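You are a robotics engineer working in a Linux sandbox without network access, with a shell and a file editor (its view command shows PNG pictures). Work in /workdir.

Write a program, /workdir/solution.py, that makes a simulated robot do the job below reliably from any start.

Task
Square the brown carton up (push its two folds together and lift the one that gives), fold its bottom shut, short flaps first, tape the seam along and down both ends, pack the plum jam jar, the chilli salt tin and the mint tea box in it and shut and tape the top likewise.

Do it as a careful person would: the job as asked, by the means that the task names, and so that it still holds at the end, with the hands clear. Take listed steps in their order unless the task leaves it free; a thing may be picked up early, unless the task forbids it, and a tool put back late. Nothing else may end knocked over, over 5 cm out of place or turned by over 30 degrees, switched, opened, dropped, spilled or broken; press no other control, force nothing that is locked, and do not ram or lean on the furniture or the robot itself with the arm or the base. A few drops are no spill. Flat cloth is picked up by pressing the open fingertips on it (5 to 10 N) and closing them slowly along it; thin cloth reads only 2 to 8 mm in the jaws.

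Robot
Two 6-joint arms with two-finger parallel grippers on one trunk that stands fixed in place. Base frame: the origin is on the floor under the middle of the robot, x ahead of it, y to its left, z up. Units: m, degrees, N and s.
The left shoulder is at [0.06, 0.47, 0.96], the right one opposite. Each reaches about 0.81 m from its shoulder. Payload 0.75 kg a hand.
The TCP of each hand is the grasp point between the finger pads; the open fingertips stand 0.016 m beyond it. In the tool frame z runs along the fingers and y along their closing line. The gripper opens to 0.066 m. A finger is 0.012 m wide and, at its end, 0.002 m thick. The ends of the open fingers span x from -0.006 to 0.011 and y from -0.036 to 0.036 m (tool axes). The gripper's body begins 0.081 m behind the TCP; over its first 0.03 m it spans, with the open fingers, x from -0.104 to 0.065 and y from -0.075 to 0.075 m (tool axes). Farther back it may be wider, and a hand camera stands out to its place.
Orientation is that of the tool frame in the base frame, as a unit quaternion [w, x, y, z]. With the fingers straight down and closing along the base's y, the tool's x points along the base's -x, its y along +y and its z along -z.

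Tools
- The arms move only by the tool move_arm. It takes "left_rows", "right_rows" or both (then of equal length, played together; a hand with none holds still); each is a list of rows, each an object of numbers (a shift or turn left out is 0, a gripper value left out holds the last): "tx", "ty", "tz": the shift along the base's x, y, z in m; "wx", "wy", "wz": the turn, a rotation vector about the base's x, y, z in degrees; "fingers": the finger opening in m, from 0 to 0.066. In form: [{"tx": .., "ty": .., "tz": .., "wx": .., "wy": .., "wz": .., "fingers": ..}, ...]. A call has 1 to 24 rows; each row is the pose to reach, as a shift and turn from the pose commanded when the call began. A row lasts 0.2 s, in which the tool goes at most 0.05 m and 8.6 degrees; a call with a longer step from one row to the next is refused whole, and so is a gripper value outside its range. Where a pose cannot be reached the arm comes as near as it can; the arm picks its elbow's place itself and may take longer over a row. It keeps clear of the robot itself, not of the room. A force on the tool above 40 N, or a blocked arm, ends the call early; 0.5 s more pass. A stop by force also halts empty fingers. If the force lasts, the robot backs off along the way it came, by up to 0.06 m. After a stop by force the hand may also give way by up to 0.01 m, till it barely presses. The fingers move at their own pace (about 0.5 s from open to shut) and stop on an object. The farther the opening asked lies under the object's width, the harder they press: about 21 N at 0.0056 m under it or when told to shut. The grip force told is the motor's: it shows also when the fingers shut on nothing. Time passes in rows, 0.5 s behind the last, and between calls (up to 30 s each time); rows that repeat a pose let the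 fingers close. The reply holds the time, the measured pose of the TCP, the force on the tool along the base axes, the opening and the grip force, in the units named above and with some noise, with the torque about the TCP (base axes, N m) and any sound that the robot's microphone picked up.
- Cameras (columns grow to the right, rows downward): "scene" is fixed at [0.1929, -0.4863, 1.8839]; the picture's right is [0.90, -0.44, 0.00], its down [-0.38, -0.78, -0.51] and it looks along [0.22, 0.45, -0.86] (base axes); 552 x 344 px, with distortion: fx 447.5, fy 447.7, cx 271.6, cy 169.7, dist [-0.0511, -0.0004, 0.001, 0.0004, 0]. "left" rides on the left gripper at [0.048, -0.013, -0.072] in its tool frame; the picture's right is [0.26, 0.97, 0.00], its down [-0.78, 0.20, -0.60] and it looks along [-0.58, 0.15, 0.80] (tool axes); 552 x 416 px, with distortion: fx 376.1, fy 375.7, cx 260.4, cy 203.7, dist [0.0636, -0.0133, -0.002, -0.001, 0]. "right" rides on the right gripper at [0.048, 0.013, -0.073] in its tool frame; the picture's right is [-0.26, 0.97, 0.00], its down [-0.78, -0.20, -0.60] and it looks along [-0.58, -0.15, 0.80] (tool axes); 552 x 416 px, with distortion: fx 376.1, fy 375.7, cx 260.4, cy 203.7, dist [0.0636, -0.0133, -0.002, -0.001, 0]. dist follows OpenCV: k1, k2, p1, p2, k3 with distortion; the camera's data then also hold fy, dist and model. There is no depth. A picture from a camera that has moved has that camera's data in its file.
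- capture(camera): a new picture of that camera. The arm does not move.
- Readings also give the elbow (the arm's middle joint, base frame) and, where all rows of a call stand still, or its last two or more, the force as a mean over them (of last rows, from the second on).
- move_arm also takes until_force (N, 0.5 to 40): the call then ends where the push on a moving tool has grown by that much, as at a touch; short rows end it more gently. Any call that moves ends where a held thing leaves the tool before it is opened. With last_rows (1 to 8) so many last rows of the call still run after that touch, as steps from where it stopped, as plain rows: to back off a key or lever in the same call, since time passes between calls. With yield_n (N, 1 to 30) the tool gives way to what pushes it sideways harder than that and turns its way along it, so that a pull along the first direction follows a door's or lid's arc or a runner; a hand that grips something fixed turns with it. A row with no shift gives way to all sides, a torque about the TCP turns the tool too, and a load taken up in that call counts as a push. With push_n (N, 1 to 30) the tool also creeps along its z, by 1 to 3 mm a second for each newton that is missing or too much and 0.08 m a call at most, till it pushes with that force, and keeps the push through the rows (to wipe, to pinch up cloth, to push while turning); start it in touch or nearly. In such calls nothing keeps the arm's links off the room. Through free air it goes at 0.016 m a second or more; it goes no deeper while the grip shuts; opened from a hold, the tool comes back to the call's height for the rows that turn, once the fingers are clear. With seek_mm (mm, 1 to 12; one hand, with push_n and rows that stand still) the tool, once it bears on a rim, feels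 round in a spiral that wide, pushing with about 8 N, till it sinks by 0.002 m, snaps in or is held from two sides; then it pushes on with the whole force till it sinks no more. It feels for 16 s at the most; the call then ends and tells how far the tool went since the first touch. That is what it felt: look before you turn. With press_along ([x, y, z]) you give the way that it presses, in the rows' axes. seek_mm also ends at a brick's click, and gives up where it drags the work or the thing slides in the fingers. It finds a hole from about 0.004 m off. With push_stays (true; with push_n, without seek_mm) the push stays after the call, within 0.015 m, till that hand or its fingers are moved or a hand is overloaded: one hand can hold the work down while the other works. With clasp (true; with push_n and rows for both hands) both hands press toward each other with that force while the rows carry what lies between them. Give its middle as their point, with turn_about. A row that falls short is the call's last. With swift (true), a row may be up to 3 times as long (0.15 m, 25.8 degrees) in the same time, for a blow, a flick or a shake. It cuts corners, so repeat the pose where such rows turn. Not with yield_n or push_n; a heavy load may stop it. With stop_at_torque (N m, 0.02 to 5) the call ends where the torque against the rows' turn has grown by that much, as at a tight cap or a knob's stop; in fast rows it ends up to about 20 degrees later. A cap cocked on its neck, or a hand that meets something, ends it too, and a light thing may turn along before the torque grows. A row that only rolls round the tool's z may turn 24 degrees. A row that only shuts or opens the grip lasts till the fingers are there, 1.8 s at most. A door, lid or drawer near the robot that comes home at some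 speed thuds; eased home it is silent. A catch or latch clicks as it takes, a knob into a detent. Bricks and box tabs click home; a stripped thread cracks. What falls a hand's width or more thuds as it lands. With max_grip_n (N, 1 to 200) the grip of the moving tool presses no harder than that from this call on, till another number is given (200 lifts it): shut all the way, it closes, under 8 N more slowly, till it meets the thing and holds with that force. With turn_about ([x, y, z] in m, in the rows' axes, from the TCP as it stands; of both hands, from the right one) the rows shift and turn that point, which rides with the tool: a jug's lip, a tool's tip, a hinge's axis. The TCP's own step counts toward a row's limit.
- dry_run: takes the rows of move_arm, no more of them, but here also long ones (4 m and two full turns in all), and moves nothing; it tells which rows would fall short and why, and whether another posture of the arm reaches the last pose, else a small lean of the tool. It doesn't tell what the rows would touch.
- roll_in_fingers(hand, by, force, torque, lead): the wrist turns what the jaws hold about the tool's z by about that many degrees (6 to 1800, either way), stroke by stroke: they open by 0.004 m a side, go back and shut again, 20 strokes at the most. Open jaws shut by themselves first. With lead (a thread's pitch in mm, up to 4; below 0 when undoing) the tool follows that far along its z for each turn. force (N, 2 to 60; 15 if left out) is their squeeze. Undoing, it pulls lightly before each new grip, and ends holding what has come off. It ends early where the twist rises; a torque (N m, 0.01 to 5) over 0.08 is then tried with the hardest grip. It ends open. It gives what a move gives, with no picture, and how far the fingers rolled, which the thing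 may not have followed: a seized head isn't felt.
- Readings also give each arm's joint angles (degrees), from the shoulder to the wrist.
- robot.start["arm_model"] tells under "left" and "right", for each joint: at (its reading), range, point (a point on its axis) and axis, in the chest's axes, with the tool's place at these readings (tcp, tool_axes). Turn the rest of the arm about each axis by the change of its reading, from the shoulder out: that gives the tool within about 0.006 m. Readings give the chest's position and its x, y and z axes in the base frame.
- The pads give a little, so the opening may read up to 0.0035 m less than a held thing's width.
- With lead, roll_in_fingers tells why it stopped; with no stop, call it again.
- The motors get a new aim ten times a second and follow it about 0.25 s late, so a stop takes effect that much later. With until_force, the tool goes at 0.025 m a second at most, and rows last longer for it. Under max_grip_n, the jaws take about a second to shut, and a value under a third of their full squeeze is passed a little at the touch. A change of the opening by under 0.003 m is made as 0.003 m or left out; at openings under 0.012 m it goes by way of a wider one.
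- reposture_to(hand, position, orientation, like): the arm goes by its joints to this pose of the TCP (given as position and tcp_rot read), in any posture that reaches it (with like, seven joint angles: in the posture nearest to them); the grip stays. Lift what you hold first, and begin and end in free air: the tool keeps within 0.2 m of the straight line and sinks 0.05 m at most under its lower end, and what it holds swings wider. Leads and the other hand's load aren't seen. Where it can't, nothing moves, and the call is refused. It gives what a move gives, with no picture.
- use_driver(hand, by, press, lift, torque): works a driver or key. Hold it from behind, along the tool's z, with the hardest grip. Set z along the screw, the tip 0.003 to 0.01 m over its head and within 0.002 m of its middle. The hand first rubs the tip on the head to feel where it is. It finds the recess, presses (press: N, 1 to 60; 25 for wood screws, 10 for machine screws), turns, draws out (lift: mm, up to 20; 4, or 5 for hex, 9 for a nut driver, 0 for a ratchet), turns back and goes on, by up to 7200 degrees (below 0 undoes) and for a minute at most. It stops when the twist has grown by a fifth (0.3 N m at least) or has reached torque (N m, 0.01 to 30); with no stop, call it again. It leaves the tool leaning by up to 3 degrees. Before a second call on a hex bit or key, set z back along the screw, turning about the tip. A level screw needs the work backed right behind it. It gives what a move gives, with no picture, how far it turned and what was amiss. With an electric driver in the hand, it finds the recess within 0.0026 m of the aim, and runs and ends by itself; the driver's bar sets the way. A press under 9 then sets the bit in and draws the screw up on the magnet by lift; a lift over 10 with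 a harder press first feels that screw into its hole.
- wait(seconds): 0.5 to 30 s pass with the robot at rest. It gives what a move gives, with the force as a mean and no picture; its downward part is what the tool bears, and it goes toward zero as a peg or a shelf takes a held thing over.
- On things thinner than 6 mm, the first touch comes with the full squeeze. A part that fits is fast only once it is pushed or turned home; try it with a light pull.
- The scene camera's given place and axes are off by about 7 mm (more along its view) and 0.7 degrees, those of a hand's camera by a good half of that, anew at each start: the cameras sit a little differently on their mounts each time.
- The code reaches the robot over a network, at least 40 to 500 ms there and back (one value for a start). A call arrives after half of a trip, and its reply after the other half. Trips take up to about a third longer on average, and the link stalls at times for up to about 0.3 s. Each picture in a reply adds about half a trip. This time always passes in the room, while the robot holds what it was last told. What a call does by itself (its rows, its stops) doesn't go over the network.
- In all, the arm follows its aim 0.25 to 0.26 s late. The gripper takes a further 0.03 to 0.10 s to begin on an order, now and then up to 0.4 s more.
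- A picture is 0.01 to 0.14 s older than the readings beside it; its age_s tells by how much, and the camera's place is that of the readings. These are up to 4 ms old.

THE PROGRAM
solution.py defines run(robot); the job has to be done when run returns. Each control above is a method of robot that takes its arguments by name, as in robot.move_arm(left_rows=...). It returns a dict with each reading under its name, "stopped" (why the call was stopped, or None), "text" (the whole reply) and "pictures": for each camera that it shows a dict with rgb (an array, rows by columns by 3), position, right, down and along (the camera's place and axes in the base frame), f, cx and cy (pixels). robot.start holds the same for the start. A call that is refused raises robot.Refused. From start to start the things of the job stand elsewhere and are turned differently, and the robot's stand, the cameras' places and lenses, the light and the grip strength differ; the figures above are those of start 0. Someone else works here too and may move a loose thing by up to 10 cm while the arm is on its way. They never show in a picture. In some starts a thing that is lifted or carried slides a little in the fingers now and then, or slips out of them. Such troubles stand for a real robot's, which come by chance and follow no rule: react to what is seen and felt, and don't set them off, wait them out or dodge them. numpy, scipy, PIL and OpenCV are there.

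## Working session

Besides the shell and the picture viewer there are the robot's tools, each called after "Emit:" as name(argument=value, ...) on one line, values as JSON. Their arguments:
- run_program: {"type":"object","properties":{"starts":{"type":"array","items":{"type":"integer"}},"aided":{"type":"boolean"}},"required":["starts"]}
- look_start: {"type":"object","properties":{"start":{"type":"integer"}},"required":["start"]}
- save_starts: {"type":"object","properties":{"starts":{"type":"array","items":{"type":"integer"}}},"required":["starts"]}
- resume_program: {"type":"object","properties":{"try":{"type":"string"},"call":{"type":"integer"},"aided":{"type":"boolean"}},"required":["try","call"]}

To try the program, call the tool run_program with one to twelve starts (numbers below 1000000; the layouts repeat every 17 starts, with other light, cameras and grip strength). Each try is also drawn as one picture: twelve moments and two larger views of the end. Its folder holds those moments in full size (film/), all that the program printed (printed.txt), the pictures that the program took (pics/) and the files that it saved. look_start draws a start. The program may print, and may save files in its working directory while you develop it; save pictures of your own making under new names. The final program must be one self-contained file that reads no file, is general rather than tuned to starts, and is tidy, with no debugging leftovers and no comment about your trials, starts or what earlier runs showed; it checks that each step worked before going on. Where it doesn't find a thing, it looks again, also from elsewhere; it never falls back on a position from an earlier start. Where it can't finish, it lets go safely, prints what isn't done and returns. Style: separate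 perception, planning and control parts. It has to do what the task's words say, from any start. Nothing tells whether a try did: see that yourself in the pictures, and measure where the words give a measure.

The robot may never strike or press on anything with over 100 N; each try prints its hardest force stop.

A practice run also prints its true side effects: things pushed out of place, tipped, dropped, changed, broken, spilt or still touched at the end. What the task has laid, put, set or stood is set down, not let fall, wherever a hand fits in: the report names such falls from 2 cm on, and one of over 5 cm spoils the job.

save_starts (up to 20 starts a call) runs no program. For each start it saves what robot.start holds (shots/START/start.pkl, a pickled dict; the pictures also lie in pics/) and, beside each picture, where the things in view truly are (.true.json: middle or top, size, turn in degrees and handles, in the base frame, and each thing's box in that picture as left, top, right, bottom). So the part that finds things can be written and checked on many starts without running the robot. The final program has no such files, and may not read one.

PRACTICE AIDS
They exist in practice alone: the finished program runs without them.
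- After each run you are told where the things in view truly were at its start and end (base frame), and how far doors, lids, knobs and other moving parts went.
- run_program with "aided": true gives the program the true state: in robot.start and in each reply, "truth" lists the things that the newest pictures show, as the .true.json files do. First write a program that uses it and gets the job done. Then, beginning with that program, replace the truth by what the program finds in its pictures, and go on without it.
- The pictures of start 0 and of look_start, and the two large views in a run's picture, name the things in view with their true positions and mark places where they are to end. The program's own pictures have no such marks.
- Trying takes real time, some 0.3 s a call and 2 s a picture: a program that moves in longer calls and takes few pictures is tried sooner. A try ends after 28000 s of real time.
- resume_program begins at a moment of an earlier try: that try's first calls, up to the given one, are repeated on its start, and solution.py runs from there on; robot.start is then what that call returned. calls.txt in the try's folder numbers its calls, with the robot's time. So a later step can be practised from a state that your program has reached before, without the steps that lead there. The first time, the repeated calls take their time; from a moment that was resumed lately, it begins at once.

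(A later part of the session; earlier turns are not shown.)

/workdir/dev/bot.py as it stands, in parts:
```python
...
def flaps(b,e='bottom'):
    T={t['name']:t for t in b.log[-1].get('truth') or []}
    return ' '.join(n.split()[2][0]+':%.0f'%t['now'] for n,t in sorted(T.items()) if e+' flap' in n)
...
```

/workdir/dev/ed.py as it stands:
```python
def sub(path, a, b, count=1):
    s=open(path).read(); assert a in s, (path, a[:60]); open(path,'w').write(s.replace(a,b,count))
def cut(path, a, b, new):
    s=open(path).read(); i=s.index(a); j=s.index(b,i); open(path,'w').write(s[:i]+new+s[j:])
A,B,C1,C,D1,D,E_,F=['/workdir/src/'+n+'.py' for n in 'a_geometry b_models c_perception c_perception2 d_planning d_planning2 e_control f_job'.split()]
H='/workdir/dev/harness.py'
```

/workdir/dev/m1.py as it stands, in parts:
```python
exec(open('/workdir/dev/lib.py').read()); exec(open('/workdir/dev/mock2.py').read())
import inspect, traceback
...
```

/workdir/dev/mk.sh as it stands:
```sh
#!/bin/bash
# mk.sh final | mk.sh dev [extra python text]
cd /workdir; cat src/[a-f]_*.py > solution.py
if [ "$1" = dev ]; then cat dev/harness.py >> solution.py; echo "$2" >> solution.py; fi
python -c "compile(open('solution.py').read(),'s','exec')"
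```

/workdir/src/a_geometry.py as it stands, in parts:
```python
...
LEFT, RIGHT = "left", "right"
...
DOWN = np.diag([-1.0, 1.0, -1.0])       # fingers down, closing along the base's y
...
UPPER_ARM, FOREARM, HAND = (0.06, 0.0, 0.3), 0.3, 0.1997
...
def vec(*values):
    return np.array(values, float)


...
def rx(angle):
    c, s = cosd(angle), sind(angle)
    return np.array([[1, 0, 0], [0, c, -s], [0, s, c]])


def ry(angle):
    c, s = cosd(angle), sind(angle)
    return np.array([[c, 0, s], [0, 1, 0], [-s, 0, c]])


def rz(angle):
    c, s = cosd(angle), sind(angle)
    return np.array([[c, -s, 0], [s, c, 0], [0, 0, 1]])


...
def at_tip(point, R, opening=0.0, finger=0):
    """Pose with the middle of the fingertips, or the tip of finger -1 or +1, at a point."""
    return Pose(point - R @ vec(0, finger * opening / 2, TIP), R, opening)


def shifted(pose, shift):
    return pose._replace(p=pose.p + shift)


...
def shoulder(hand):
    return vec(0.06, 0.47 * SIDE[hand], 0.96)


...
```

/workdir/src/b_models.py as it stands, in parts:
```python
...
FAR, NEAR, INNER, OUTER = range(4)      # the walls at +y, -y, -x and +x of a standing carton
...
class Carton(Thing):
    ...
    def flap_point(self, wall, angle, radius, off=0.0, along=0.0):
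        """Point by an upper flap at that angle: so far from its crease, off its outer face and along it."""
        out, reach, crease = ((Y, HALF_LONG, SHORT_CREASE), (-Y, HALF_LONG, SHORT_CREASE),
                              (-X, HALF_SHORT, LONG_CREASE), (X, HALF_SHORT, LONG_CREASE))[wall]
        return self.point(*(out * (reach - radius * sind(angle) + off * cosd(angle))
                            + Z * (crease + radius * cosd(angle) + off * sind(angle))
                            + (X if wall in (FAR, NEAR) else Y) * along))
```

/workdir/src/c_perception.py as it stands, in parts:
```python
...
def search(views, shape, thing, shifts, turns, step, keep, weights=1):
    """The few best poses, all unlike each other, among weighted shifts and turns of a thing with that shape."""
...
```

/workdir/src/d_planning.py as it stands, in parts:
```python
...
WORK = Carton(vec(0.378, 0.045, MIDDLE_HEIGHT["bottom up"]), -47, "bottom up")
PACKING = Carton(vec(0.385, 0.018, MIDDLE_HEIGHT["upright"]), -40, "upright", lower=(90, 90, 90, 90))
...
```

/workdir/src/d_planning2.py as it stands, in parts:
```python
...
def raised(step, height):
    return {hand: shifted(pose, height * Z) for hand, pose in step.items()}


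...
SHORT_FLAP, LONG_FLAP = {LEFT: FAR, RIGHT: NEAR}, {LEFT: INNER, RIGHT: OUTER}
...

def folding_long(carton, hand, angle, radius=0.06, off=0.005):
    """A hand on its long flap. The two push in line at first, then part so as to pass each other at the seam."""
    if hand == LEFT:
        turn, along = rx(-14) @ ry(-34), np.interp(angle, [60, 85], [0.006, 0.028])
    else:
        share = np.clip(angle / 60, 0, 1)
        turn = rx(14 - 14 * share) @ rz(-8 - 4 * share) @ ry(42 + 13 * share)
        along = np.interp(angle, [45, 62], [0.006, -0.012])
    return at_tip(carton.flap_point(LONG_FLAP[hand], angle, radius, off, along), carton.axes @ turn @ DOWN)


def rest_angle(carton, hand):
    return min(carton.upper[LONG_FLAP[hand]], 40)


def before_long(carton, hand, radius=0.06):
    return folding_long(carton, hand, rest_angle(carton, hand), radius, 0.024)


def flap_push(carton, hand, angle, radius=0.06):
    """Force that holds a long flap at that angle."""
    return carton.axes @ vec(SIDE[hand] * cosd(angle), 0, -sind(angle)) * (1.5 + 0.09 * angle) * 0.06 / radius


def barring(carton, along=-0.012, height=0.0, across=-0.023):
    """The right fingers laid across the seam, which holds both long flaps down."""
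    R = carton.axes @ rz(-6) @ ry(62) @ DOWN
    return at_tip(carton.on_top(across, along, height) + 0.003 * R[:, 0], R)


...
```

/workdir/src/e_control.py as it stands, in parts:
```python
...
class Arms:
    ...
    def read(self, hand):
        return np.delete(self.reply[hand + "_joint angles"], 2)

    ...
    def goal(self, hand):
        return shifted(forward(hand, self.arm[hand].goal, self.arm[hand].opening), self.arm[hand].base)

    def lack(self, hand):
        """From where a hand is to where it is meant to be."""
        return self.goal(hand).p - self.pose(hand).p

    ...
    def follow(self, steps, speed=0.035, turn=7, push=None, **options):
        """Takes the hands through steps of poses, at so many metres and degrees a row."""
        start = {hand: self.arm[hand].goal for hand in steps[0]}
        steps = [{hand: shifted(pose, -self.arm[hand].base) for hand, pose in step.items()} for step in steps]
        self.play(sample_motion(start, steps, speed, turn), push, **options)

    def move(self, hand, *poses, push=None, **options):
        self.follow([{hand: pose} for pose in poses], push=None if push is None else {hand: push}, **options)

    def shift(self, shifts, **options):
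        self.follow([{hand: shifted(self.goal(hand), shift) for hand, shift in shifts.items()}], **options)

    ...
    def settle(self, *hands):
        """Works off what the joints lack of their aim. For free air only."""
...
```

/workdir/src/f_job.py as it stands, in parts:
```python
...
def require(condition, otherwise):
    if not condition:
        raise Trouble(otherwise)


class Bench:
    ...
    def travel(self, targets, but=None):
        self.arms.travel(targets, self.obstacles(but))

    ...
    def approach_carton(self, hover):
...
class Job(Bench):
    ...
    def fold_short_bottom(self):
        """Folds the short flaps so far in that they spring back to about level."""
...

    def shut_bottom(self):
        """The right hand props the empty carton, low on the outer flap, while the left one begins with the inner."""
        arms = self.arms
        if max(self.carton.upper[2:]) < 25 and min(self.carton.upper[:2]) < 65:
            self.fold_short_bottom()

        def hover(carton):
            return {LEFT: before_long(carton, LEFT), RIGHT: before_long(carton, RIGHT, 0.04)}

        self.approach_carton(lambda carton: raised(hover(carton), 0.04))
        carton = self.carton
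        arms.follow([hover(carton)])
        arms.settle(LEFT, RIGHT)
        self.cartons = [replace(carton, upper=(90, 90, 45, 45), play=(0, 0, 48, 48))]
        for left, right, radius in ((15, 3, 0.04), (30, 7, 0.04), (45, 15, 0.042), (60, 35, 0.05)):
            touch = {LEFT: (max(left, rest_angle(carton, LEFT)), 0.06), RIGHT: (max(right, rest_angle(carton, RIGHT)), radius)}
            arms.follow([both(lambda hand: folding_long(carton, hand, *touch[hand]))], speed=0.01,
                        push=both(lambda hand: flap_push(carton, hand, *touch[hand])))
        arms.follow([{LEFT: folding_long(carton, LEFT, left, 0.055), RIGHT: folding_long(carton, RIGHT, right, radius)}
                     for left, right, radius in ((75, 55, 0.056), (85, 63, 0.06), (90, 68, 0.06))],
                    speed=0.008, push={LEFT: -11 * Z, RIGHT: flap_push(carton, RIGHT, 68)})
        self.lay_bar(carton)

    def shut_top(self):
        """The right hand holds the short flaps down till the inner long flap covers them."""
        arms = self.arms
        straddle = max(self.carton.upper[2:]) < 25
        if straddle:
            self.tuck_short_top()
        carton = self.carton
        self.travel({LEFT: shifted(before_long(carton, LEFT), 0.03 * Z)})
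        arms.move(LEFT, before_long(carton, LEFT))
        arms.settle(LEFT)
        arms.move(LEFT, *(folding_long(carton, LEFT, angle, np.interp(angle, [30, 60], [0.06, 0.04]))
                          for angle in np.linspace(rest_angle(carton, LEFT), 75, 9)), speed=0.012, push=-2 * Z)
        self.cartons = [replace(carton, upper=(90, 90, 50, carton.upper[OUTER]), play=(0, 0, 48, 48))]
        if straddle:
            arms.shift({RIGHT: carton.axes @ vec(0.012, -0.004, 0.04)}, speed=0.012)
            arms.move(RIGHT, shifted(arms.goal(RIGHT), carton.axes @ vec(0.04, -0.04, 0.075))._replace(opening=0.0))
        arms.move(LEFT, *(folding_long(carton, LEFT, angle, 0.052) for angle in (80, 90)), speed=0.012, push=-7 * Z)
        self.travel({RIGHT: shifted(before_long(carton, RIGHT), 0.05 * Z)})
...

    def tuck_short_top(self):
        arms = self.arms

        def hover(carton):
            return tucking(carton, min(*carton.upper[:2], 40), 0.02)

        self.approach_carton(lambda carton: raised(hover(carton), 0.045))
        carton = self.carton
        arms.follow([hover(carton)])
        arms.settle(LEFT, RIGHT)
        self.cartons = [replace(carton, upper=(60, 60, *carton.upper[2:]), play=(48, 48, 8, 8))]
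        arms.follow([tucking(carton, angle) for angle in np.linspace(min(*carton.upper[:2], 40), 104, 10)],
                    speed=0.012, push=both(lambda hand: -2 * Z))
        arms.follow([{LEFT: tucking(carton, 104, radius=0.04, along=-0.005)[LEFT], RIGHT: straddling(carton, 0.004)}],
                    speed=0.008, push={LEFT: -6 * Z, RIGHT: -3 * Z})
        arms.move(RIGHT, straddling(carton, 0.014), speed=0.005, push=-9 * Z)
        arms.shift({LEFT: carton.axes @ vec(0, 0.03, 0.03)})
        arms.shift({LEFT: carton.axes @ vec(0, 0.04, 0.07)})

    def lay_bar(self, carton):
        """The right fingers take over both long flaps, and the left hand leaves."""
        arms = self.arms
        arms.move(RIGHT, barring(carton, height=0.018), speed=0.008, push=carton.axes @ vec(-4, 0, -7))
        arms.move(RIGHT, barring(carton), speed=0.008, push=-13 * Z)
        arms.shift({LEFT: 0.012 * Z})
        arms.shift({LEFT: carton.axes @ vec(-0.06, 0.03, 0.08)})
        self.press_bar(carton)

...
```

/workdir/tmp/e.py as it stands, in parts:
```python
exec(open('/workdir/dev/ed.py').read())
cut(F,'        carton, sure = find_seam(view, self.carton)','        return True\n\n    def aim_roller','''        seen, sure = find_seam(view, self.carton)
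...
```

View /workdir/tmp/m.png

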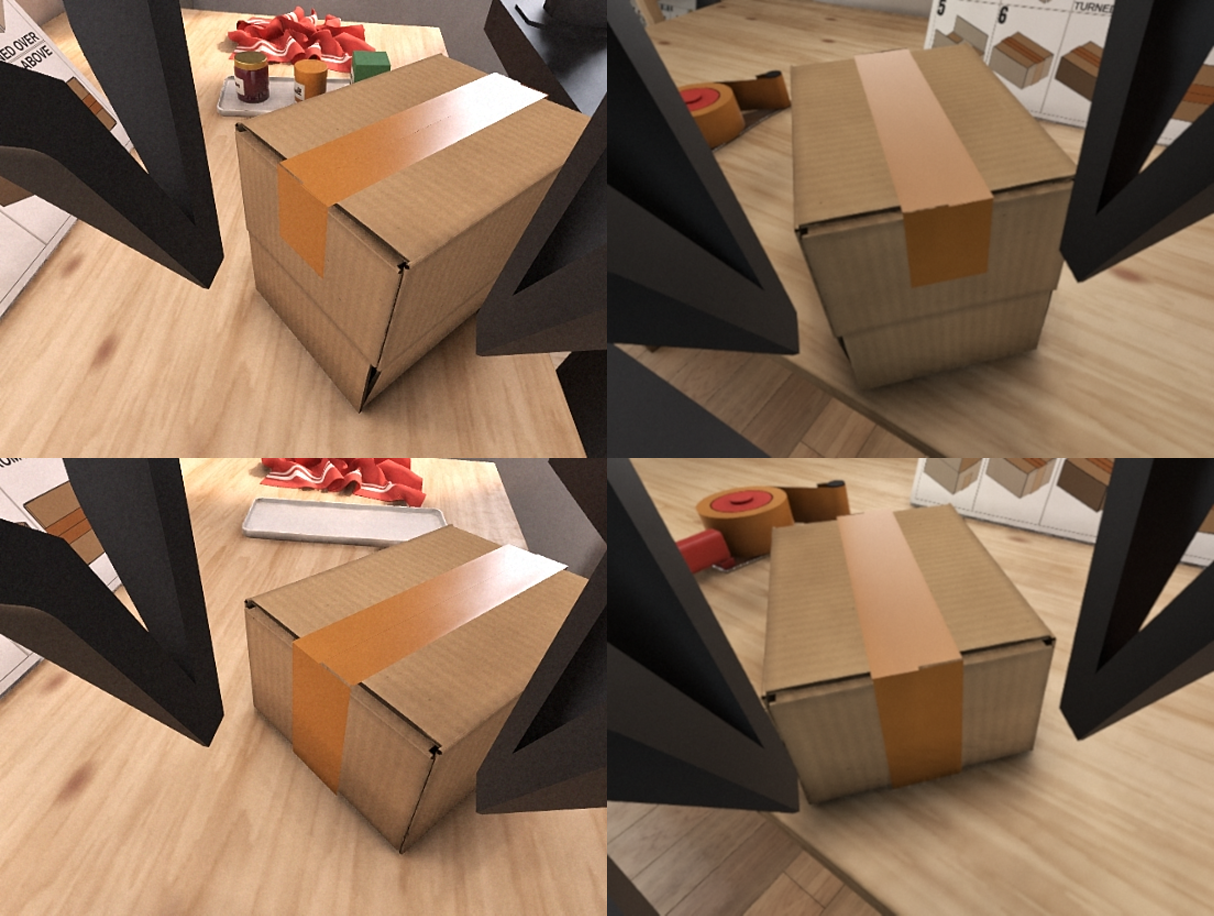

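```bash
cd /workdir; cat > tmp/e1.py <<'EOF'
exec(open('/workdir/dev/ed.py').read())
cut(F,'    def shut_bottom(self):','    def tuck_short_top(self):','''    def shut_bottom(self):
        """The right hand props the empty carton, low on the outer flap, while the left one folds the inner."""
        arms = self.arms
        if max(self.carton.upper[2:]) < 25 and min(self.carton.upper[:2]) < 65:
            self.fold_short_bottom()

        def hover(carton):
            return {LEFT: before_long(carton, LEFT), RIGHT: propping(carton, 0, 0.024)}

        self.approach_carton(lambda carton: raised(hover(carton), 0.04))
        carton = self.carton
        arms.follow([hover(carton)])
        arms.settle(LEFT, RIGHT)
        self.cartons = [replace(carton, upper=(90, 90, 45, 45), play=(0, 0, 48, 48))]
        for inner, outer, prop in ((15, 3, 2.7), (30, 7, 3.4), (45, 11, 4.2), (60, 12, 4), (75, 10, 2)):
            inner = max(inner, rest_angle(carton, LEFT))
            arms.follow([{LEFT: folding_long(carton, LEFT, inner), RIGHT: propping(carton, outer)}], speed=0.01,
                        push={LEFT: flap_push(carton, LEFT, inner), RIGHT: carton.axes @ X * -prop})
        arms.follow([{LEFT: folding_long(carton, LEFT, 90, 0.055), RIGHT: propping(carton, 4, 0.012)}], speed=0.008,
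                    push={LEFT: -13 * Z})
        self.fold_outer(carton)

    def shut_top(self):
        """The right hand holds the short flaps down till the inner long flap covers them."""
        arms = self.arms
        straddle = max(self.carton.upper[2:]) < 25
        if straddle:
            self.tuck_short_top()
        carton = self.carton
        self.travel({LEFT: shifted(before_long(carton, LEFT), 0.03 * Z)})
        arms.move(LEFT, before_long(carton, LEFT))
        arms.settle(LEFT)
        arms.move(LEFT, *(folding_long(carton, LEFT, angle, np.interp(angle, [30, 60], [0.06, 0.04]))
                          for angle in np.linspace(rest_angle(carton, LEFT), 72, 9)), speed=0.012, push=-2 * Z)
        self.cartons = [replace(carton, upper=(90, 90, 50, carton.upper[OUTER]), play=(0, 0, 48, 48))]
        if straddle:
            arms.shift({RIGHT: carton.axes @ vec(0.012, -0.004, 0.04)}, speed=0.012)
            arms.move(RIGHT, shifted(arms.goal(RIGHT), carton.axes @ vec(0.04, -0.04, 0.075))._replace(opening=0.0))
        arms.move(LEFT, *(folding_long(carton, LEFT, angle, 0.052) for angle in (80, 90)), speed=0.012, push=-10 * Z)
        self.travel({RIGHT: shifted(before_long(carton, RIGHT), 0.05 * Z)})
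        self.fold_outer(carton)

''')
cut(F,'    def lay_bar(self, carton):','        arms.move(RIGHT, barring(carton, height=0.018)','''    def fold_outer(self, carton):
        """The left fingers pin the carton while the right ones fold the outer flap and take over both long flaps."""
        arms = self.arms
        arms.move(RIGHT, before_long(carton, RIGHT))
        for angle in np.linspace(rest_angle(carton, RIGHT), 68, 5)[1:]:
            arms.move(RIGHT, folding_long(carton, RIGHT, angle), speed=0.012, push=flap_push(carton, RIGHT, angle))
            require(np.linalg.norm(arms.lack(RIGHT)) < 0.024, "the outer flap does not give")
''')
cut(D,'def folding_long(','def rest_angle(','''def folding_long(carton, hand, angle, radius=0.06, off=0.005):
    """A hand on its long flap, so far along it that the two hands pass each other at the seam."""
    share = np.clip(angle / 60, 0, 1)
    turn = rx(-14) @ ry(-34) if hand == LEFT else rx(14 - 14 * share) @ rz(-8 - 4 * share) @ ry(40 + 15 * share)
    along = 0.028 if hand == LEFT else -0.012
    return at_tip(carton.flap_point(LONG_FLAP[hand], angle, radius, off, along), carton.axes @ turn @ DOWN)


def propping(carton, angle, off=0.005):
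    """The right fingertips low on the outer flap, about in line with the left ones."""
    pose = folding_long(carton, RIGHT, max(angle, rest_angle(carton, RIGHT)), 0.04, off)
    return shifted(pose, carton.axes @ Y * 0.02)


''')
sub(D,'''def before_long(carton, hand, radius=0.06):
    return folding_long(carton, hand, rest_angle(carton, hand), radius, 0.024)''','''def before_long(carton, hand):
    return folding_long(carton, hand, rest_angle(carton, hand), 0.063, 0.024)''')
sub(D,"def flap_push(carton, hand, angle, radius=0.06):","def flap_push(carton, hand, angle):")
sub(D," * (1.5 + 0.09 * angle) * 0.06 / radius"," * (2.2 + 0.085 * angle)")
EOF
python tmp/e1.py; python dev/m1.py 9; cat > tmp/t2.py <<'EOF'
exec(open('/workdir/dev/lib.py').read())
R=lambda h,p:round(np.linalg.norm(p.p-HAND*p.R[:,2]-shoulder(h)),3)
for c in (WORK,replace(PACKING,upper=(-24,)*4)):
    print([R(RIGHT,p) for p in (propping(c,0,.024),shifted(propping(c,0,.024),.04*Z),before_long(c,RIGHT),*[folding_long(c,RIGHT,a) for a in (17,34,51,68)],barring(c))],[R(LEFT,folding_long(c,LEFT,a)) for a in (0,45,90)])
EOF
python tmp/t2.py; grep -n "shut_bottom pic\|fold_short_bottom pic" runs/076_start{4,7,15}/dev.txt; grep -n "approach travel" runs/076_start4/dev.txt | tail -3 | cut -c1-60
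```

```text
9 t [4, 63, 91, 230, 269, 302, 322, 343, 364, 513, 518] calls 266 cpu 14 {'take_gun/t:cartonr': -2, 'take_gun:cartonr': -2, 'take_gun:backl': 6, 'lay:hands': 2, 'tape_near_end:hands': 3, 'tape_seam:hands': 9, 'turn_over:jointl': 7, 'turn_over:deckr': 5, 'pack:cartonr': -2, 'shut_top:hands': 12, 'put_gun:backl': 7}
[np.float64(0.559), np.float64(0.571), np.float64(0.547), np.float64(0.548), np.float64(0.549), np.float64(0.549), np.float64(0.546), np.float64(0.555)] [np.float64(0.375), np.float64(0.407), np.float64(0.412)]
[np.float64(0.565), np.float64(0.571), np.float64(0.555), np.float64(0.548), np.float64(0.55), np.float64(0.552), np.float64(0.551), np.float64(0.56)] [np.float64(0.361), np.float64(0.399), np.float64(0.411)]
runs/076_start4/dev.txt:108:> 136 t=229 close_bottom/close/shut_bottom pic 55
runs/076_start4/dev.txt:109:> 136 t=229 close_bottom/close/shut_bottom/fold_short_bottom pic 55
runs/076_start7/dev.txt:99:> 131 t=240 close_bottom/close/shut_bottom pic 57
runs/076_start7/dev.txt:100:> 131 t=240 close_bottom/close/shut_bottom/fold_short_bottom pic 57
runs/076_start15/dev.txt:119:> 151 t=235 close_bottom/close/shut_bottom pic 61
runs/076_start15/dev.txt:120:> 151 t=235 close_bottom/close/shut_bottom/fold_short_bottom pic 61
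96:   122 approach travel n1 L lack[0 0 -0] F[-1 -0 -2] w40 
110:   137 approach travel n11 L lack[-1 -0 -1] F[-2 1 -2] w
117:   149 approach travel n19 L lack[1 2 1] F[0 1 2] w0 R l
```

```bash
cd /workdir; dev/mk.sh dev "SUBST=False"; cat > dev/sum.py <<'EOF'
import sys,glob,re
for d in sorted(glob.glob(f'/workdir/runs/{sys.argv[1]}*')):
    L=open(d+'/dev.txt').read().split('\n'); print('==',d.split('/')[-1]); where=''
    for l in L:
        if l.startswith('>'): where=l
        if 'TROUBLE' in l or 'BAD' in l or 'NOT FOUND' in l or 'REFUSED' in l or 'Error' in l or (re.search(r' !.*(?!rip|snap)',l) and re.sub(r'rip|snap|,| ','',l.split(' !')[-1])): print('  ',where[2:60],'|',re.sub(' +',' ',l)[:200])
    sh=[max(map(float,m.group(1).split(','))) for l in L for m in [re.search(r'shares \[(.*?)\]',l)] if m]
    print('   lowest shares',sorted(sh)[:4],'roller',[l.split()[-1] for l in L if 'find_roller' in l],'bare',[sum(map(int,re.findall(r': (\d+)',l))) for l in L if 'find_bare' in l])
EOF
```

```text
(no output)
```

Emit:
run_program(starts=[4,7,15,0,1,2], aided=true)

```text
start 4: the program ran to its end; ended at 601 s after 392 calls; force stops 0; side effects: none; picture: runs/077_start4/film.png
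truly, at the start (base frame, m): brown carton middle [0.393, 0.054, 0.742], turned -87.0 degrees; plum jam jar middle [0.55, -0.265, 0.775], turned 103.0 degrees; brown carton inside top [0.351, 0.051, 0.818], turned -87.0 degrees; chilli salt tin middle [0.463, -0.285, 0.77], turned 103.0 degrees; mint tea box middle [0.375, -0.305, 0.777], turned 103.0 degrees; pantry tray middle [0.463, -0.285, 0.746], turned 103.0 degrees; brown carton left bottom flap middle [0.309, 0.079, 0.748], turned to 0.0 degrees (shut 90.0, open 0.0); brown carton front bottom flap middle [0.306, 0.049, 0.742], turned to 0.0 degrees (shut 90.0, open 0.0); brown carton left wall middle [0.391, 0.084, 0.748], turned to 2.0 degrees (shut 90.0, open 0.0); tea towel middle [0.534, -0.551, 0.752], its own corners [[0.391, -0.412, 0.741], [0.41, -0.655, 0.741], [0.662, -0.678, 0.741], [0.659, -0.445, 0.741]], 48% lying open; brown carton right wall middle [0.403, -0.126, 0.744], turned to 2.0 degrees (shut 90.0, open 0.0); brown carton back bottom flap middle [0.315, -0.101, 0.751], turned to 0.0 degrees (shut 90.0, open 0.0); brown carton right top flap middle [0.485, -0.121, 0.744], turned to -0.0 degrees (shut 90.0, open 0.0); brown carton left top flap middle [0.473, 0.089, 0.748], turned to 0.0 degrees (shut 90.0, open 0.0); brown carton back wall middle [0.401, -0.096, 0.751], turned to 178.0 degrees (shut 90.0, open 0.0); brown carton front top flap middle [0.479, 0.059, 0.742], turned to 0.0 degrees (shut 90.0, open 0.0)
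truly, at the end (base frame, m): brown carton middle [0.442, -0.033, 0.79], turned -130.0 degrees; plum jam jar middle [0.549, -0.266, 0.775], turned 101.0 degrees; brown carton inside top [0.383, 0.017, 0.748], turned -130.0 degrees; chilli salt tin middle [0.463, -0.285, 0.77], turned 103.0 degrees; mint tea box middle [0.375, -0.305, 0.777], turned 103.0 degrees; red tape gun middle [0.411, 0.447, 0.769], turned 8.0 degrees; tea towel middle [0.534, -0.551, 0.752], its own corners [[0.391, -0.412, 0.741], [0.41, -0.655, 0.741], [0.662, -0.678, 0.741], [0.659, -0.445, 0.741]], 48% lying open; pantry tray middle [0.463, -0.285, 0.746], turned 103.0 degrees; brown carton left top flap middle [0.461, 0.11, 0.869], turned to -24.2 degrees (shut 90.0, open 0.0); brown carton back top flap middle [0.313, 0.073, 0.874], turned to -20.8 degrees (shut 90.0, open 0.0); brown carton right top flap middle [0.305, -0.077, 0.87], turned to -21.7 degrees (shut 90.0, open 0.0)
truly, parts that move: brown carton left bottom flap turns from 90 (shut) to 0 (open) degrees: 0 at the start, 0 to 150.2 on the way, 90.8 at the end; brown carton front bottom flap turns from 90 (shut) to 0 (open) degrees: 0 at the start, 0 to 90.5 on the way, 90.4 at the end; brown carton left wall turns from 90 (shut) to 0 (open) degrees: 2 at the start, 2 to 135 on the way, 88.9 at the end; brown carton right wall turns from 90 (shut) to 0 (open) degrees: 2 at the start, 2 to 92.4 on the way, 88.9 at the end; brown carton back bottom flap turns from 90 (shut) to 0 (open) degrees: 0 at the start, 0 to 90.5 on the way, 90.3 at the end; brown carton right top flap turns from 90 (shut) to 0 (open) degrees: -0 at the start, -48.9 to -0 on the way, -21.7 at the end; brown carton left top flap turns from 90 (shut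) to 0 (open) degrees: 0 at the start, -53.4 to 0 on the way, -24.2 at the end; brown carton back wall turns from 90 (shut) to 0 (open) degrees: 178 at the start, 45 to 178 on the way, 91.1 at the end
Trouble in shutting and taping its bottom: the roller is not to be seen by the seam.
Trouble in packing the plum jam jar: a move was cut short: stopped in row 6 (right hand): the held thing left the tool; the commanded pose is now the measured one.
EXC run/run/attempt/<lambda>/pack/see_thing KeyError(Item(name='plum jam jar', half=0.0243, height=0.062, square=False, grip=15.0, tint=(-0.04, 0.18)))

start 7: the program ran to its end; ended at 849 s after 473 calls; force stops 0; side effects: none; picture: runs/077_start7/film.png
truly, at the start (base frame, m): plum jam jar middle [0.253, -0.251, 0.775], turned -114.0 degrees; brown carton inside top [0.348, 0.046, 0.818], turned -9.0 degrees; chilli salt tin middle [0.335, -0.288, 0.77], turned -114.0 degrees; mint tea box middle [0.418, -0.324, 0.777], turned -114.0 degrees; brown carton left wall middle [0.325, 0.092, 0.748], turned to 2.0 degrees (shut 90.0, open 0.0); brown carton left top flap middle [0.338, 0.173, 0.748], turned to 0.0 degrees (shut 90.0, open 0.0); brown carton left bottom flap middle [0.312, 0.01, 0.748], turned to 0.0 degrees (shut 90.0, open 0.0); brown carton front top flap middle [0.368, 0.172, 0.742], turned to 0.0 degrees (shut 90.0, open 0.0); brown carton front bottom flap middle [0.342, 0.002, 0.742], turned to 0.0 degrees (shut 90.0, open 0.0); brown carton back wall middle [0.503, 0.064, 0.751], turned to 178.0 degrees (shut 90.0, open 0.0); pantry tray middle [0.335, -0.288, 0.746], turned -114.0 degrees; brown carton back top flap middle [0.516, 0.149, 0.751], turned to 0.0 degrees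 (shut 90.0, open 0.0); brown carton back bottom flap middle [0.49, -0.021, 0.751], turned to 0.0 degrees (shut 90.0, open 0.0); brown carton right bottom flap middle [0.52, -0.022, 0.744], turned to -0.0 degrees (shut 90.0, open 0.0); red tape gun middle [0.331, 0.375, 0.769], turned 23.0 degrees; tea towel middle [0.434, -0.551, 0.752], its own corners [[0.291, -0.412, 0.741], [0.31, -0.655, 0.741], [0.562, -0.678, 0.741], [0.559, -0.445, 0.741]], 48% lying open
truly, at the end (base frame, m): brown carton middle [0.44, -0.038, 0.79], turned -132.0 degrees; tea towel middle [0.434, -0.551, 0.752], its own corners [[0.291, -0.412, 0.741], [0.31, -0.655, 0.741], [0.562, -0.678, 0.741], [0.559, -0.445, 0.741]], 48% lying open; red tape gun middle [0.331, 0.375, 0.769], turned 23.0 degrees
truly, parts that move: brown carton left wall turns from 90 (shut) to 0 (open) degrees: 2 at the start, 2 to 135 on the way, 91.2 at the end; brown carton left top flap turns from 90 (shut) to 0 (open) degrees: 0 at the start, -51.3 to 107.1 on the way, 90 at the end; brown carton left bottom flap turns from 90 (shut) to 0 (open) degrees: 0 at the start, -0.1 to 151.7 on the way, 89.7 at the end; brown carton front top flap turns from 90 (shut) to 0 (open) degrees: 0 at the start, -54.5 to 89.8 on the way, 89.8 at the end; brown carton front bottom flap turns from 90 (shut) to 0 (open) degrees: 0 at the start, 0 to 90.4 on the way, 90 at the end; brown carton back wall turns from 90 (shut) to 0 (open) degrees: 178 at the start, 45 to 178 on the way, 88.8 at the end; brown carton back top flap turns from 90 (shut) to 0 (open) degrees: 0 at the start, -44 to 90.3 on the way, 90.3 at the end; brown carton back bottom flap turns from 90 (shut) to 0 (open) degrees: 0 at the start, 0 to 89.9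 on the way, 89.9 at the end
The job is done.

start 15: the program ran to its end; ended at 511 s after 356 calls; force stops 0; side effects: none; picture: runs/077_start15/film.png
truly, at the start (base frame, m): plum jam jar middle [0.612, -0.292, 0.775], turned 90.0 degrees; brown carton inside top [0.329, 0.074, 0.818], turned -11.0 degrees; chilli salt tin middle [0.522, -0.292, 0.77], turned 90.0 degrees; mint tea box middle [0.432, -0.292, 0.777], turned 90.0 degrees; brown carton left wall middle [0.308, 0.121, 0.748], turned to 2.0 degrees (shut 90.0, open 0.0); brown carton left bottom flap middle [0.292, 0.04, 0.748], turned to 0.0 degrees (shut 90.0, open 0.0); brown carton front bottom flap middle [0.321, 0.031, 0.742], turned to 0.0 degrees (shut 90.0, open 0.0); brown carton left top flap middle [0.323, 0.202, 0.748], turned to 0.0 degrees (shut 90.0, open 0.0); brown carton front top flap middle [0.353, 0.201, 0.742], turned to 0.0 degrees (shut 90.0, open 0.0); brown carton back wall middle [0.485, 0.088, 0.751], turned to 178.0 degrees (shut 90.0, open 0.0); brown carton back bottom flap middle [0.469, 0.004, 0.751], turned to 0.0 degrees (shut 90.0, open 0.0); brown carton back top flap middle [0.5, 0.173, 0.751], turned to 0.0 degrees (shut 90.0, open 0.0); red tape gun middle [0.369, 0.291, 0.769], turned -2.0 degrees; brown carton right bottom flap middle [0.499, 0.002, 0.744], turned to -0.0 degrees (shut 90.0, open 0.0); pantry tray middle [0.522, -0.292, 0.746], turned 90.0 degrees; leaflet middle [0.721, 0.009, 0.873], turned -96.0 degrees
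truly, at the end (base frame, m): brown carton middle [0.342, 0.094, 0.864], turned -142.0 degrees; plum jam jar middle [0.612, -0.292, 0.775], turned 90.0 degrees; brown carton inside top [0.389, 0.034, 0.906], turned -142.0 degrees; chilli salt tin middle [0.522, -0.292, 0.77], turned 90.0 degrees; mint tea box middle [0.432, -0.292, 0.777], turned 90.0 degrees; red tape gun middle [0.414, 0.447, 0.769], turned 8.0 degrees; brown carton left top flap middle [0.471, 0.097, 0.782], turned to 0.3 degrees (shut 90.0, open 0.0); brown carton left bottom flap middle [0.44, 0.075, 0.906], turned to 93.1 degrees (shut 90.0, open 0.0); brown carton front bottom flap middle [0.361, 0.07, 0.935], turned to 53.3 degrees (shut 90.0, open 0.0); tea towel middle [0.484, -0.601, 0.752], its own corners [[0.341, -0.462, 0.741], [0.36, -0.705, 0.741], [0.612, -0.728, 0.741], [0.609, -0.495, 0.741]], 48% lying open; pantry tray middle [0.522, -0.292, 0.746], turned 90.0 degrees; brown carton back bottom flap middle [0.414, -0.007, 0.936], turned to 50.9 degrees (shut 90.0, open 0.0); brown carton right bottom flap middle [0.334, -0.012, 0.907], turned to 91.3 degrees (shut 90.0, open 0.0)
truly, parts that move: brown carton left wall turns from 90 (shut) to 0 (open) degrees: 2 at the start, 2 to 135 on the way, 87.7 at the end; brown carton left bottom flap turns from 90 (shut) to 0 (open) degrees: 0 at the start, -1.5 to 155.6 on the way, 93.1 at the end; brown carton front bottom flap turns from 90 (shut) to 0 (open) degrees: 0 at the start, 0 to 90.4 on the way, 53.3 at the end; brown carton left top flap turns from 90 (shut) to 0 (open) degrees: 0 at the start, 0 to 0.4 on the way, 0.3 at the end; brown carton front top flap turns from 90 (shut) to 0 (open) degrees: 0 at the start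, -0.2 to 2.2 on the way, 1.7 at the end; brown carton back wall turns from 90 (shut) to 0 (open) degrees: 178 at the start, 45 to 178 on the way, 92.3 at the end; brown carton back bottom flap turns from 90 (shut) to 0 (open) degrees: 0 at the start, 0 to 86.6 on the way, 50.9 at the end; brown carton back top flap turns from 90 (shut) to 0 (open) degrees: 0 at the start, 0 to 5 on the way, 2.1 at the end
Trouble in shutting and taping its bottom: the roller is not to be seen by the seam.
Trouble in shutting and taping its bottom: the roller is not to be seen by the seam.
Trouble in shutting and taping its bottom: the roller is not to be seen by the seam.
Not done: shutting and taping its bottom; turning it over; spreading its top flaps; packing the plum jam jar; packing the chilli salt tin; packing the mint tea box; shutting and taping its top; taking the hands away.

start 0: the program ran to its end; ended at 482 s after 299 calls; force stops 0; side effects: none; picture: runs/077_start0/film.png
truly, at the start (base frame, m): brown carton middle [0.465, 0.12, 0.742], turned -90.0 degrees; plum jam jar middle [0.482, -0.24, 0.775], turned -94.0 degrees; brown carton inside top [0.422, 0.12, 0.818], turned -90.0 degrees; chilli salt tin middle [0.572, -0.246, 0.77], turned -94.0 degrees; mint tea box middle [0.662, -0.252, 0.777], turned -94.0 degrees; brown carton left bottom flap middle [0.382, 0.15, 0.748], turned to 0.0 degrees (shut 90.0, open 0.0); brown carton front bottom flap middle [0.378, 0.12, 0.742], turned to 0.0 degrees (shut 90.0, open 0.0); brown carton back bottom flap middle [0.378, -0.03, 0.751], turned to 0.0 degrees (shut 90.0, open 0.0); brown carton left wall middle [0.465, 0.15, 0.748], turned to 2.0 degrees (shut 90.0, open 0.0); brown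 carton back wall middle [0.464, -0.03, 0.751], turned to 178.0 degrees (shut 90.0, open 0.0); brown carton left top flap middle [0.547, 0.15, 0.748], turned to 0.0 degrees (shut 90.0, open 0.0); brown carton front top flap middle [0.551, 0.12, 0.742], turned to 0.0 degrees (shut 90.0, open 0.0); brown carton back top flap middle [0.551, -0.03, 0.751], turned to 0.0 degrees (shut 90.0, open 0.0); red tape gun middle [0.506, 0.4, 0.769], turned 0.0 degrees; tea towel middle [0.584, -0.501, 0.752], its own corners [[0.441, -0.362, 0.741], [0.46, -0.605, 0.741], [0.712, -0.628, 0.741], [0.709, -0.395, 0.741]], 48% lying open
truly, at the end (base frame, m): brown carton middle [0.343, 0.108, 0.864], turned -145.0 degrees; plum jam jar middle [0.482, -0.24, 0.775], turned -94.0 degrees; brown carton inside top [0.388, 0.045, 0.906], turned -145.0 degrees; chilli salt tin middle [0.572, -0.246, 0.77], turned -94.0 degrees; mint tea box middle [0.662, -0.252, 0.777], turned -94.0 degrees; brown carton right wall middle [0.299, -0.017, 0.864], turned to 88.8 degrees (shut 90.0, open 0.0); brown carton left bottom flap middle [0.442, 0.085, 0.905], turned to 95.1 degrees (shut 90.0, open 0.0); brown carton right bottom flap middle [0.331, 0.004, 0.906], turned to 92.9 degrees (shut 90.0, open 0.0); brown carton left wall middle [0.474, 0.106, 0.864], turned to 88.8 degrees (shut 90.0, open 0.0); brown carton front bottom flap middle [0.365, 0.077, 0.912], turned to 90.6 degrees (shut 90.0, open 0.0); brown carton back bottom flap middle [0.408, 0.012, 0.912], turned to 90.2 degrees (shut 90.0, open 0.0); brown carton right top flap middle [0.299, -0.017, 0.782], turned to -0.2 degrees (shut 90.0, open 0.0); brown carton left top flap middle [0.473, 0.106, 0.782], turned to 0.4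 degrees (shut 90.0, open 0.0); brown carton back wall middle [0.43, -0.019, 0.864], turned to 91.2 degrees (shut 90.0, open 0.0); brown carton front top flap middle [0.344, 0.108, 0.778], turned to 0.8 degrees (shut 90.0, open 0.0); brown carton back top flap middle [0.429, -0.018, 0.778], turned to 1.1 degrees (shut 90.0, open 0.0)
truly, parts that move: brown carton left bottom flap turns from 90 (shut) to 0 (open) degrees: 0 at the start, -0.3 to 155.4 on the way, 95.1 at the end; brown carton front bottom flap turns from 90 (shut) to 0 (open) degrees: 0 at the start, 0 to 90.6 on the way, 90.6 at the end; brown carton back bottom flap turns from 90 (shut) to 0 (open) degrees: 0 at the start, 0 to 90.3 on the way, 90.2 at the end; brown carton left wall turns from 90 (shut) to 0 (open) degrees: 2 at the start, 2 to 134.7 on the way, 88.8 at the end; brown carton back wall turns from 90 (shut) to 0 (open) degrees: 178 at the start, 45.3 to 178 on the way, 91.2 at the end; brown carton left top flap turns from 90 (shut) to 0 (open) degrees: 0 at the start, 0 to 0.4 on the way, 0.4 at the end; brown carton front top flap turns from 90 (shut) to 0 (open) degrees: 0 at the start, -1 to 5.9 on the way, 0.8 at the end; brown carton back top flap turns from 90 (shut) to 0 (open) degrees: 0 at the start, 0 to 3.2 on the way, 1.1 at the end
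Trouble in shutting and taping its bottom: the roller is not to be seen by the seam.
EXC run/run/attempt/close_bottom/close/check_tape/see_shut/see_carton/locate/locate/best_fit/<genexpr>/spy/find_carton/fit_edges/misses IndexError('index 388 is out of bounds for axis 0 with size 388')

start 1: the program ran to its end; ended at 938 s after 555 calls; force stops 0; side effects: none; picture: runs/077_start1/film.png
truly, at the start (base frame, m): plum jam jar middle [0.562, -0.233, 0.775], turned 91.0 degrees; brown carton inside top [0.378, 0.125, 0.818], turned -97.0 degrees; chilli salt tin middle [0.472, -0.235, 0.77], turned 91.0 degrees; mint tea box middle [0.382, -0.237, 0.777], turned 91.0 degrees; brown carton left wall middle [0.424, 0.15, 0.748], turned to 2.0 degrees (shut 90.0, open 0.0); brown carton left bottom flap middle [0.342, 0.16, 0.748], turned to 0.0 degrees (shut 90.0, open 0.0); brown carton front bottom flap middle [0.334, 0.131, 0.742], turned to 0.0 degrees (shut 90.0, open 0.0); brown carton left top flap middle [0.506, 0.139, 0.748], turned to 0.0 degrees (shut 90.0, open 0.0); brown carton front top flap middle [0.506, 0.109, 0.742], turned to 0.0 degrees (shut 90.0, open 0.0); brown carton back wall middle [0.401, -0.029, 0.751], turned to 178.0 degrees (shut 90.0, open 0.0); brown carton back bottom flap middle [0.315, -0.018, 0.751], turned to 0.0 degrees (shut 90.0, open 0.0); brown carton back top flap middle [0.487, -0.04, 0.751], turned to 0.0 degrees (shut 90.0, open 0.0); brown carton right wall middle [0.397, -0.059, 0.744], turned to 2.0 degrees (shut 90.0, open 0.0); brown carton right top flap middle [0.479, -0.069, 0.744], turned to -0.0 degrees (shut 90.0, open 0.0); red tape gun middle [0.503, 0.357, 0.769], turned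 12.0 degrees; pantry tray middle [0.472, -0.235, 0.746], turned 91.0 degrees
truly, at the end (base frame, m): brown carton middle [0.446, -0.029, 0.79], turned -128.0 degrees; tea towel middle [0.534, -0.501, 0.752], its own corners [[0.391, -0.362, 0.741], [0.41, -0.605, 0.741], [0.662, -0.628, 0.741], [0.659, -0.395, 0.741]], 48% lying open
truly, parts that move: brown carton left wall turns from 90 (shut) to 0 (open) degrees: 2 at the start, 2 to 135 on the way, 89.2 at the end; brown carton left bottom flap turns from 90 (shut) to 0 (open) degrees: 0 at the start, -0.5 to 152 on the way, 89.7 at the end; brown carton front bottom flap turns from 90 (shut) to 0 (open) degrees: 0 at the start, 0 to 90.6 on the way, 90.1 at the end; brown carton left top flap turns from 90 (shut) to 0 (open) degrees: 0 at the start, -51.9 to 110.4 on the way, 90 at the end; brown carton front top flap turns from 90 (shut) to 0 (open) degrees: 0 at the start, -52.2 to 89.8 on the way, 89.8 at the end; brown carton back wall turns from 90 (shut) to 0 (open) degrees: 178 at the start, 45 to 178 on the way, 90.8 at the end; brown carton back bottom flap turns from 90 (shut) to 0 (open) degrees: 0 at the start, 0 to 90.5 on the way, 90.2 at the end; brown carton back top flap turns from 90 (shut) to 0 (open) degrees: 0 at the start, -44 to 90.3 on the way, 90.3 at the end
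Trouble in shutting and taping its bottom: the roller is not to be seen by the seam.
The job is done.

start 2: the program ran to its end; ended at 854 s after 536 calls; force stops 0; side effects: none; picture: runs/077_start2/film.png
truly, at the start (base frame, m): brown carton middle [0.398, 0.137, 0.742], turned -89.0 degrees; plum jam jar middle [0.282, -0.224, 0.775], turned -92.0 degrees; brown carton inside top [0.356, 0.137, 0.818], turned -89.0 degrees; chilli salt tin middle [0.372, -0.228, 0.77], turned -92.0 degrees; mint tea box middle [0.462, -0.232, 0.777], turned -92.0 degrees; brown carton left bottom flap middle [0.315, 0.166, 0.748], turned to 0.0 degrees (shut 90.0, open 0.0); brown carton front bottom flap middle [0.312, 0.136, 0.742], turned to 0.0 degrees (shut 90.0, open 0.0); brown carton left wall middle [0.398, 0.167, 0.748], turned to 2.0 degrees (shut 90.0, open 0.0); brown carton back bottom flap middle [0.315, -0.014, 0.751], turned to 0.0 degrees (shut 90.0, open 0.0); brown carton back wall middle [0.401, -0.013, 0.751], turned to 178.0 degrees (shut 90.0, open 0.0); brown carton left top flap middle [0.48, 0.169, 0.748], turned to 0.0 degrees (shut 90.0, open 0.0); pantry tray middle [0.372, -0.228, 0.746], turned -92.0 degrees; brown carton right bottom flap middle [0.319, -0.044, 0.744], turned to -0.0 degrees (shut 90.0, open 0.0); brown carton front top flap middle [0.485, 0.139, 0.742], turned to 0.0 degrees (shut 90.0, open 0.0); brown carton back top flap middle [0.487, -0.011, 0.751], turned to 0.0 degrees (shut 90.0, open 0.0); red tape gun middle [0.475, 0.412, 0.769], turned 19.0 degrees
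truly, at the end (base frame, m): brown carton middle [0.445, -0.041, 0.79], turned -133.0 degrees; tea towel middle [0.484, -0.501, 0.752], its own corners [[0.341, -0.362, 0.741], [0.36, -0.605, 0.741], [0.612, -0.628, 0.741], [0.609, -0.395, 0.741]], 48% lying open; red tape gun middle [0.484, 0.41, 0.769], turned 18.0 degrees
truly, parts that move: brown carton left bottom flap turns from 90 (shut) to 0 (open) degrees: 0 at the start, -0.4 to 149.1 on the way, 89.7 at the end; brown carton front bottom flap turns from 90 (shut) to 0 (open) degrees: 0 at the start, 0 to 90.6 on the way, 90 at the end; brown carton left wall turns from 90 (shut) to 0 (open) degrees: 2 at the start, 2 to 135 on the way, 89.4 at the end; brown carton back bottom flap turns from 90 (shut) to 0 (open) degrees: 0 at the start, 0 to 90 on the way, 90 at the end; brown carton back wall turns from 90 (shut) to 0 (open) degrees: 178 at the start, 45 to 178 on the way, 90.6 at the end; brown carton left top flap turns from 90 (shut) to 0 (open) degrees: 0 at the start, -51.7 to 107.6 on the way, 90 at the end; brown carton right bottom flap turns from 90 (shut) to 0 (open) degrees: -0 at the start, -0.7 to 155.1 on the way, 89.7 at the end; brown carton front top flap turns from 90 (shut) to 0 (open) degrees: 0 at the start, -56.3 to 90 on the way, 89.9 at the end
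Trouble in shutting and taping its bottom: the roller is not to be seen by the seam.
The job is done.
```

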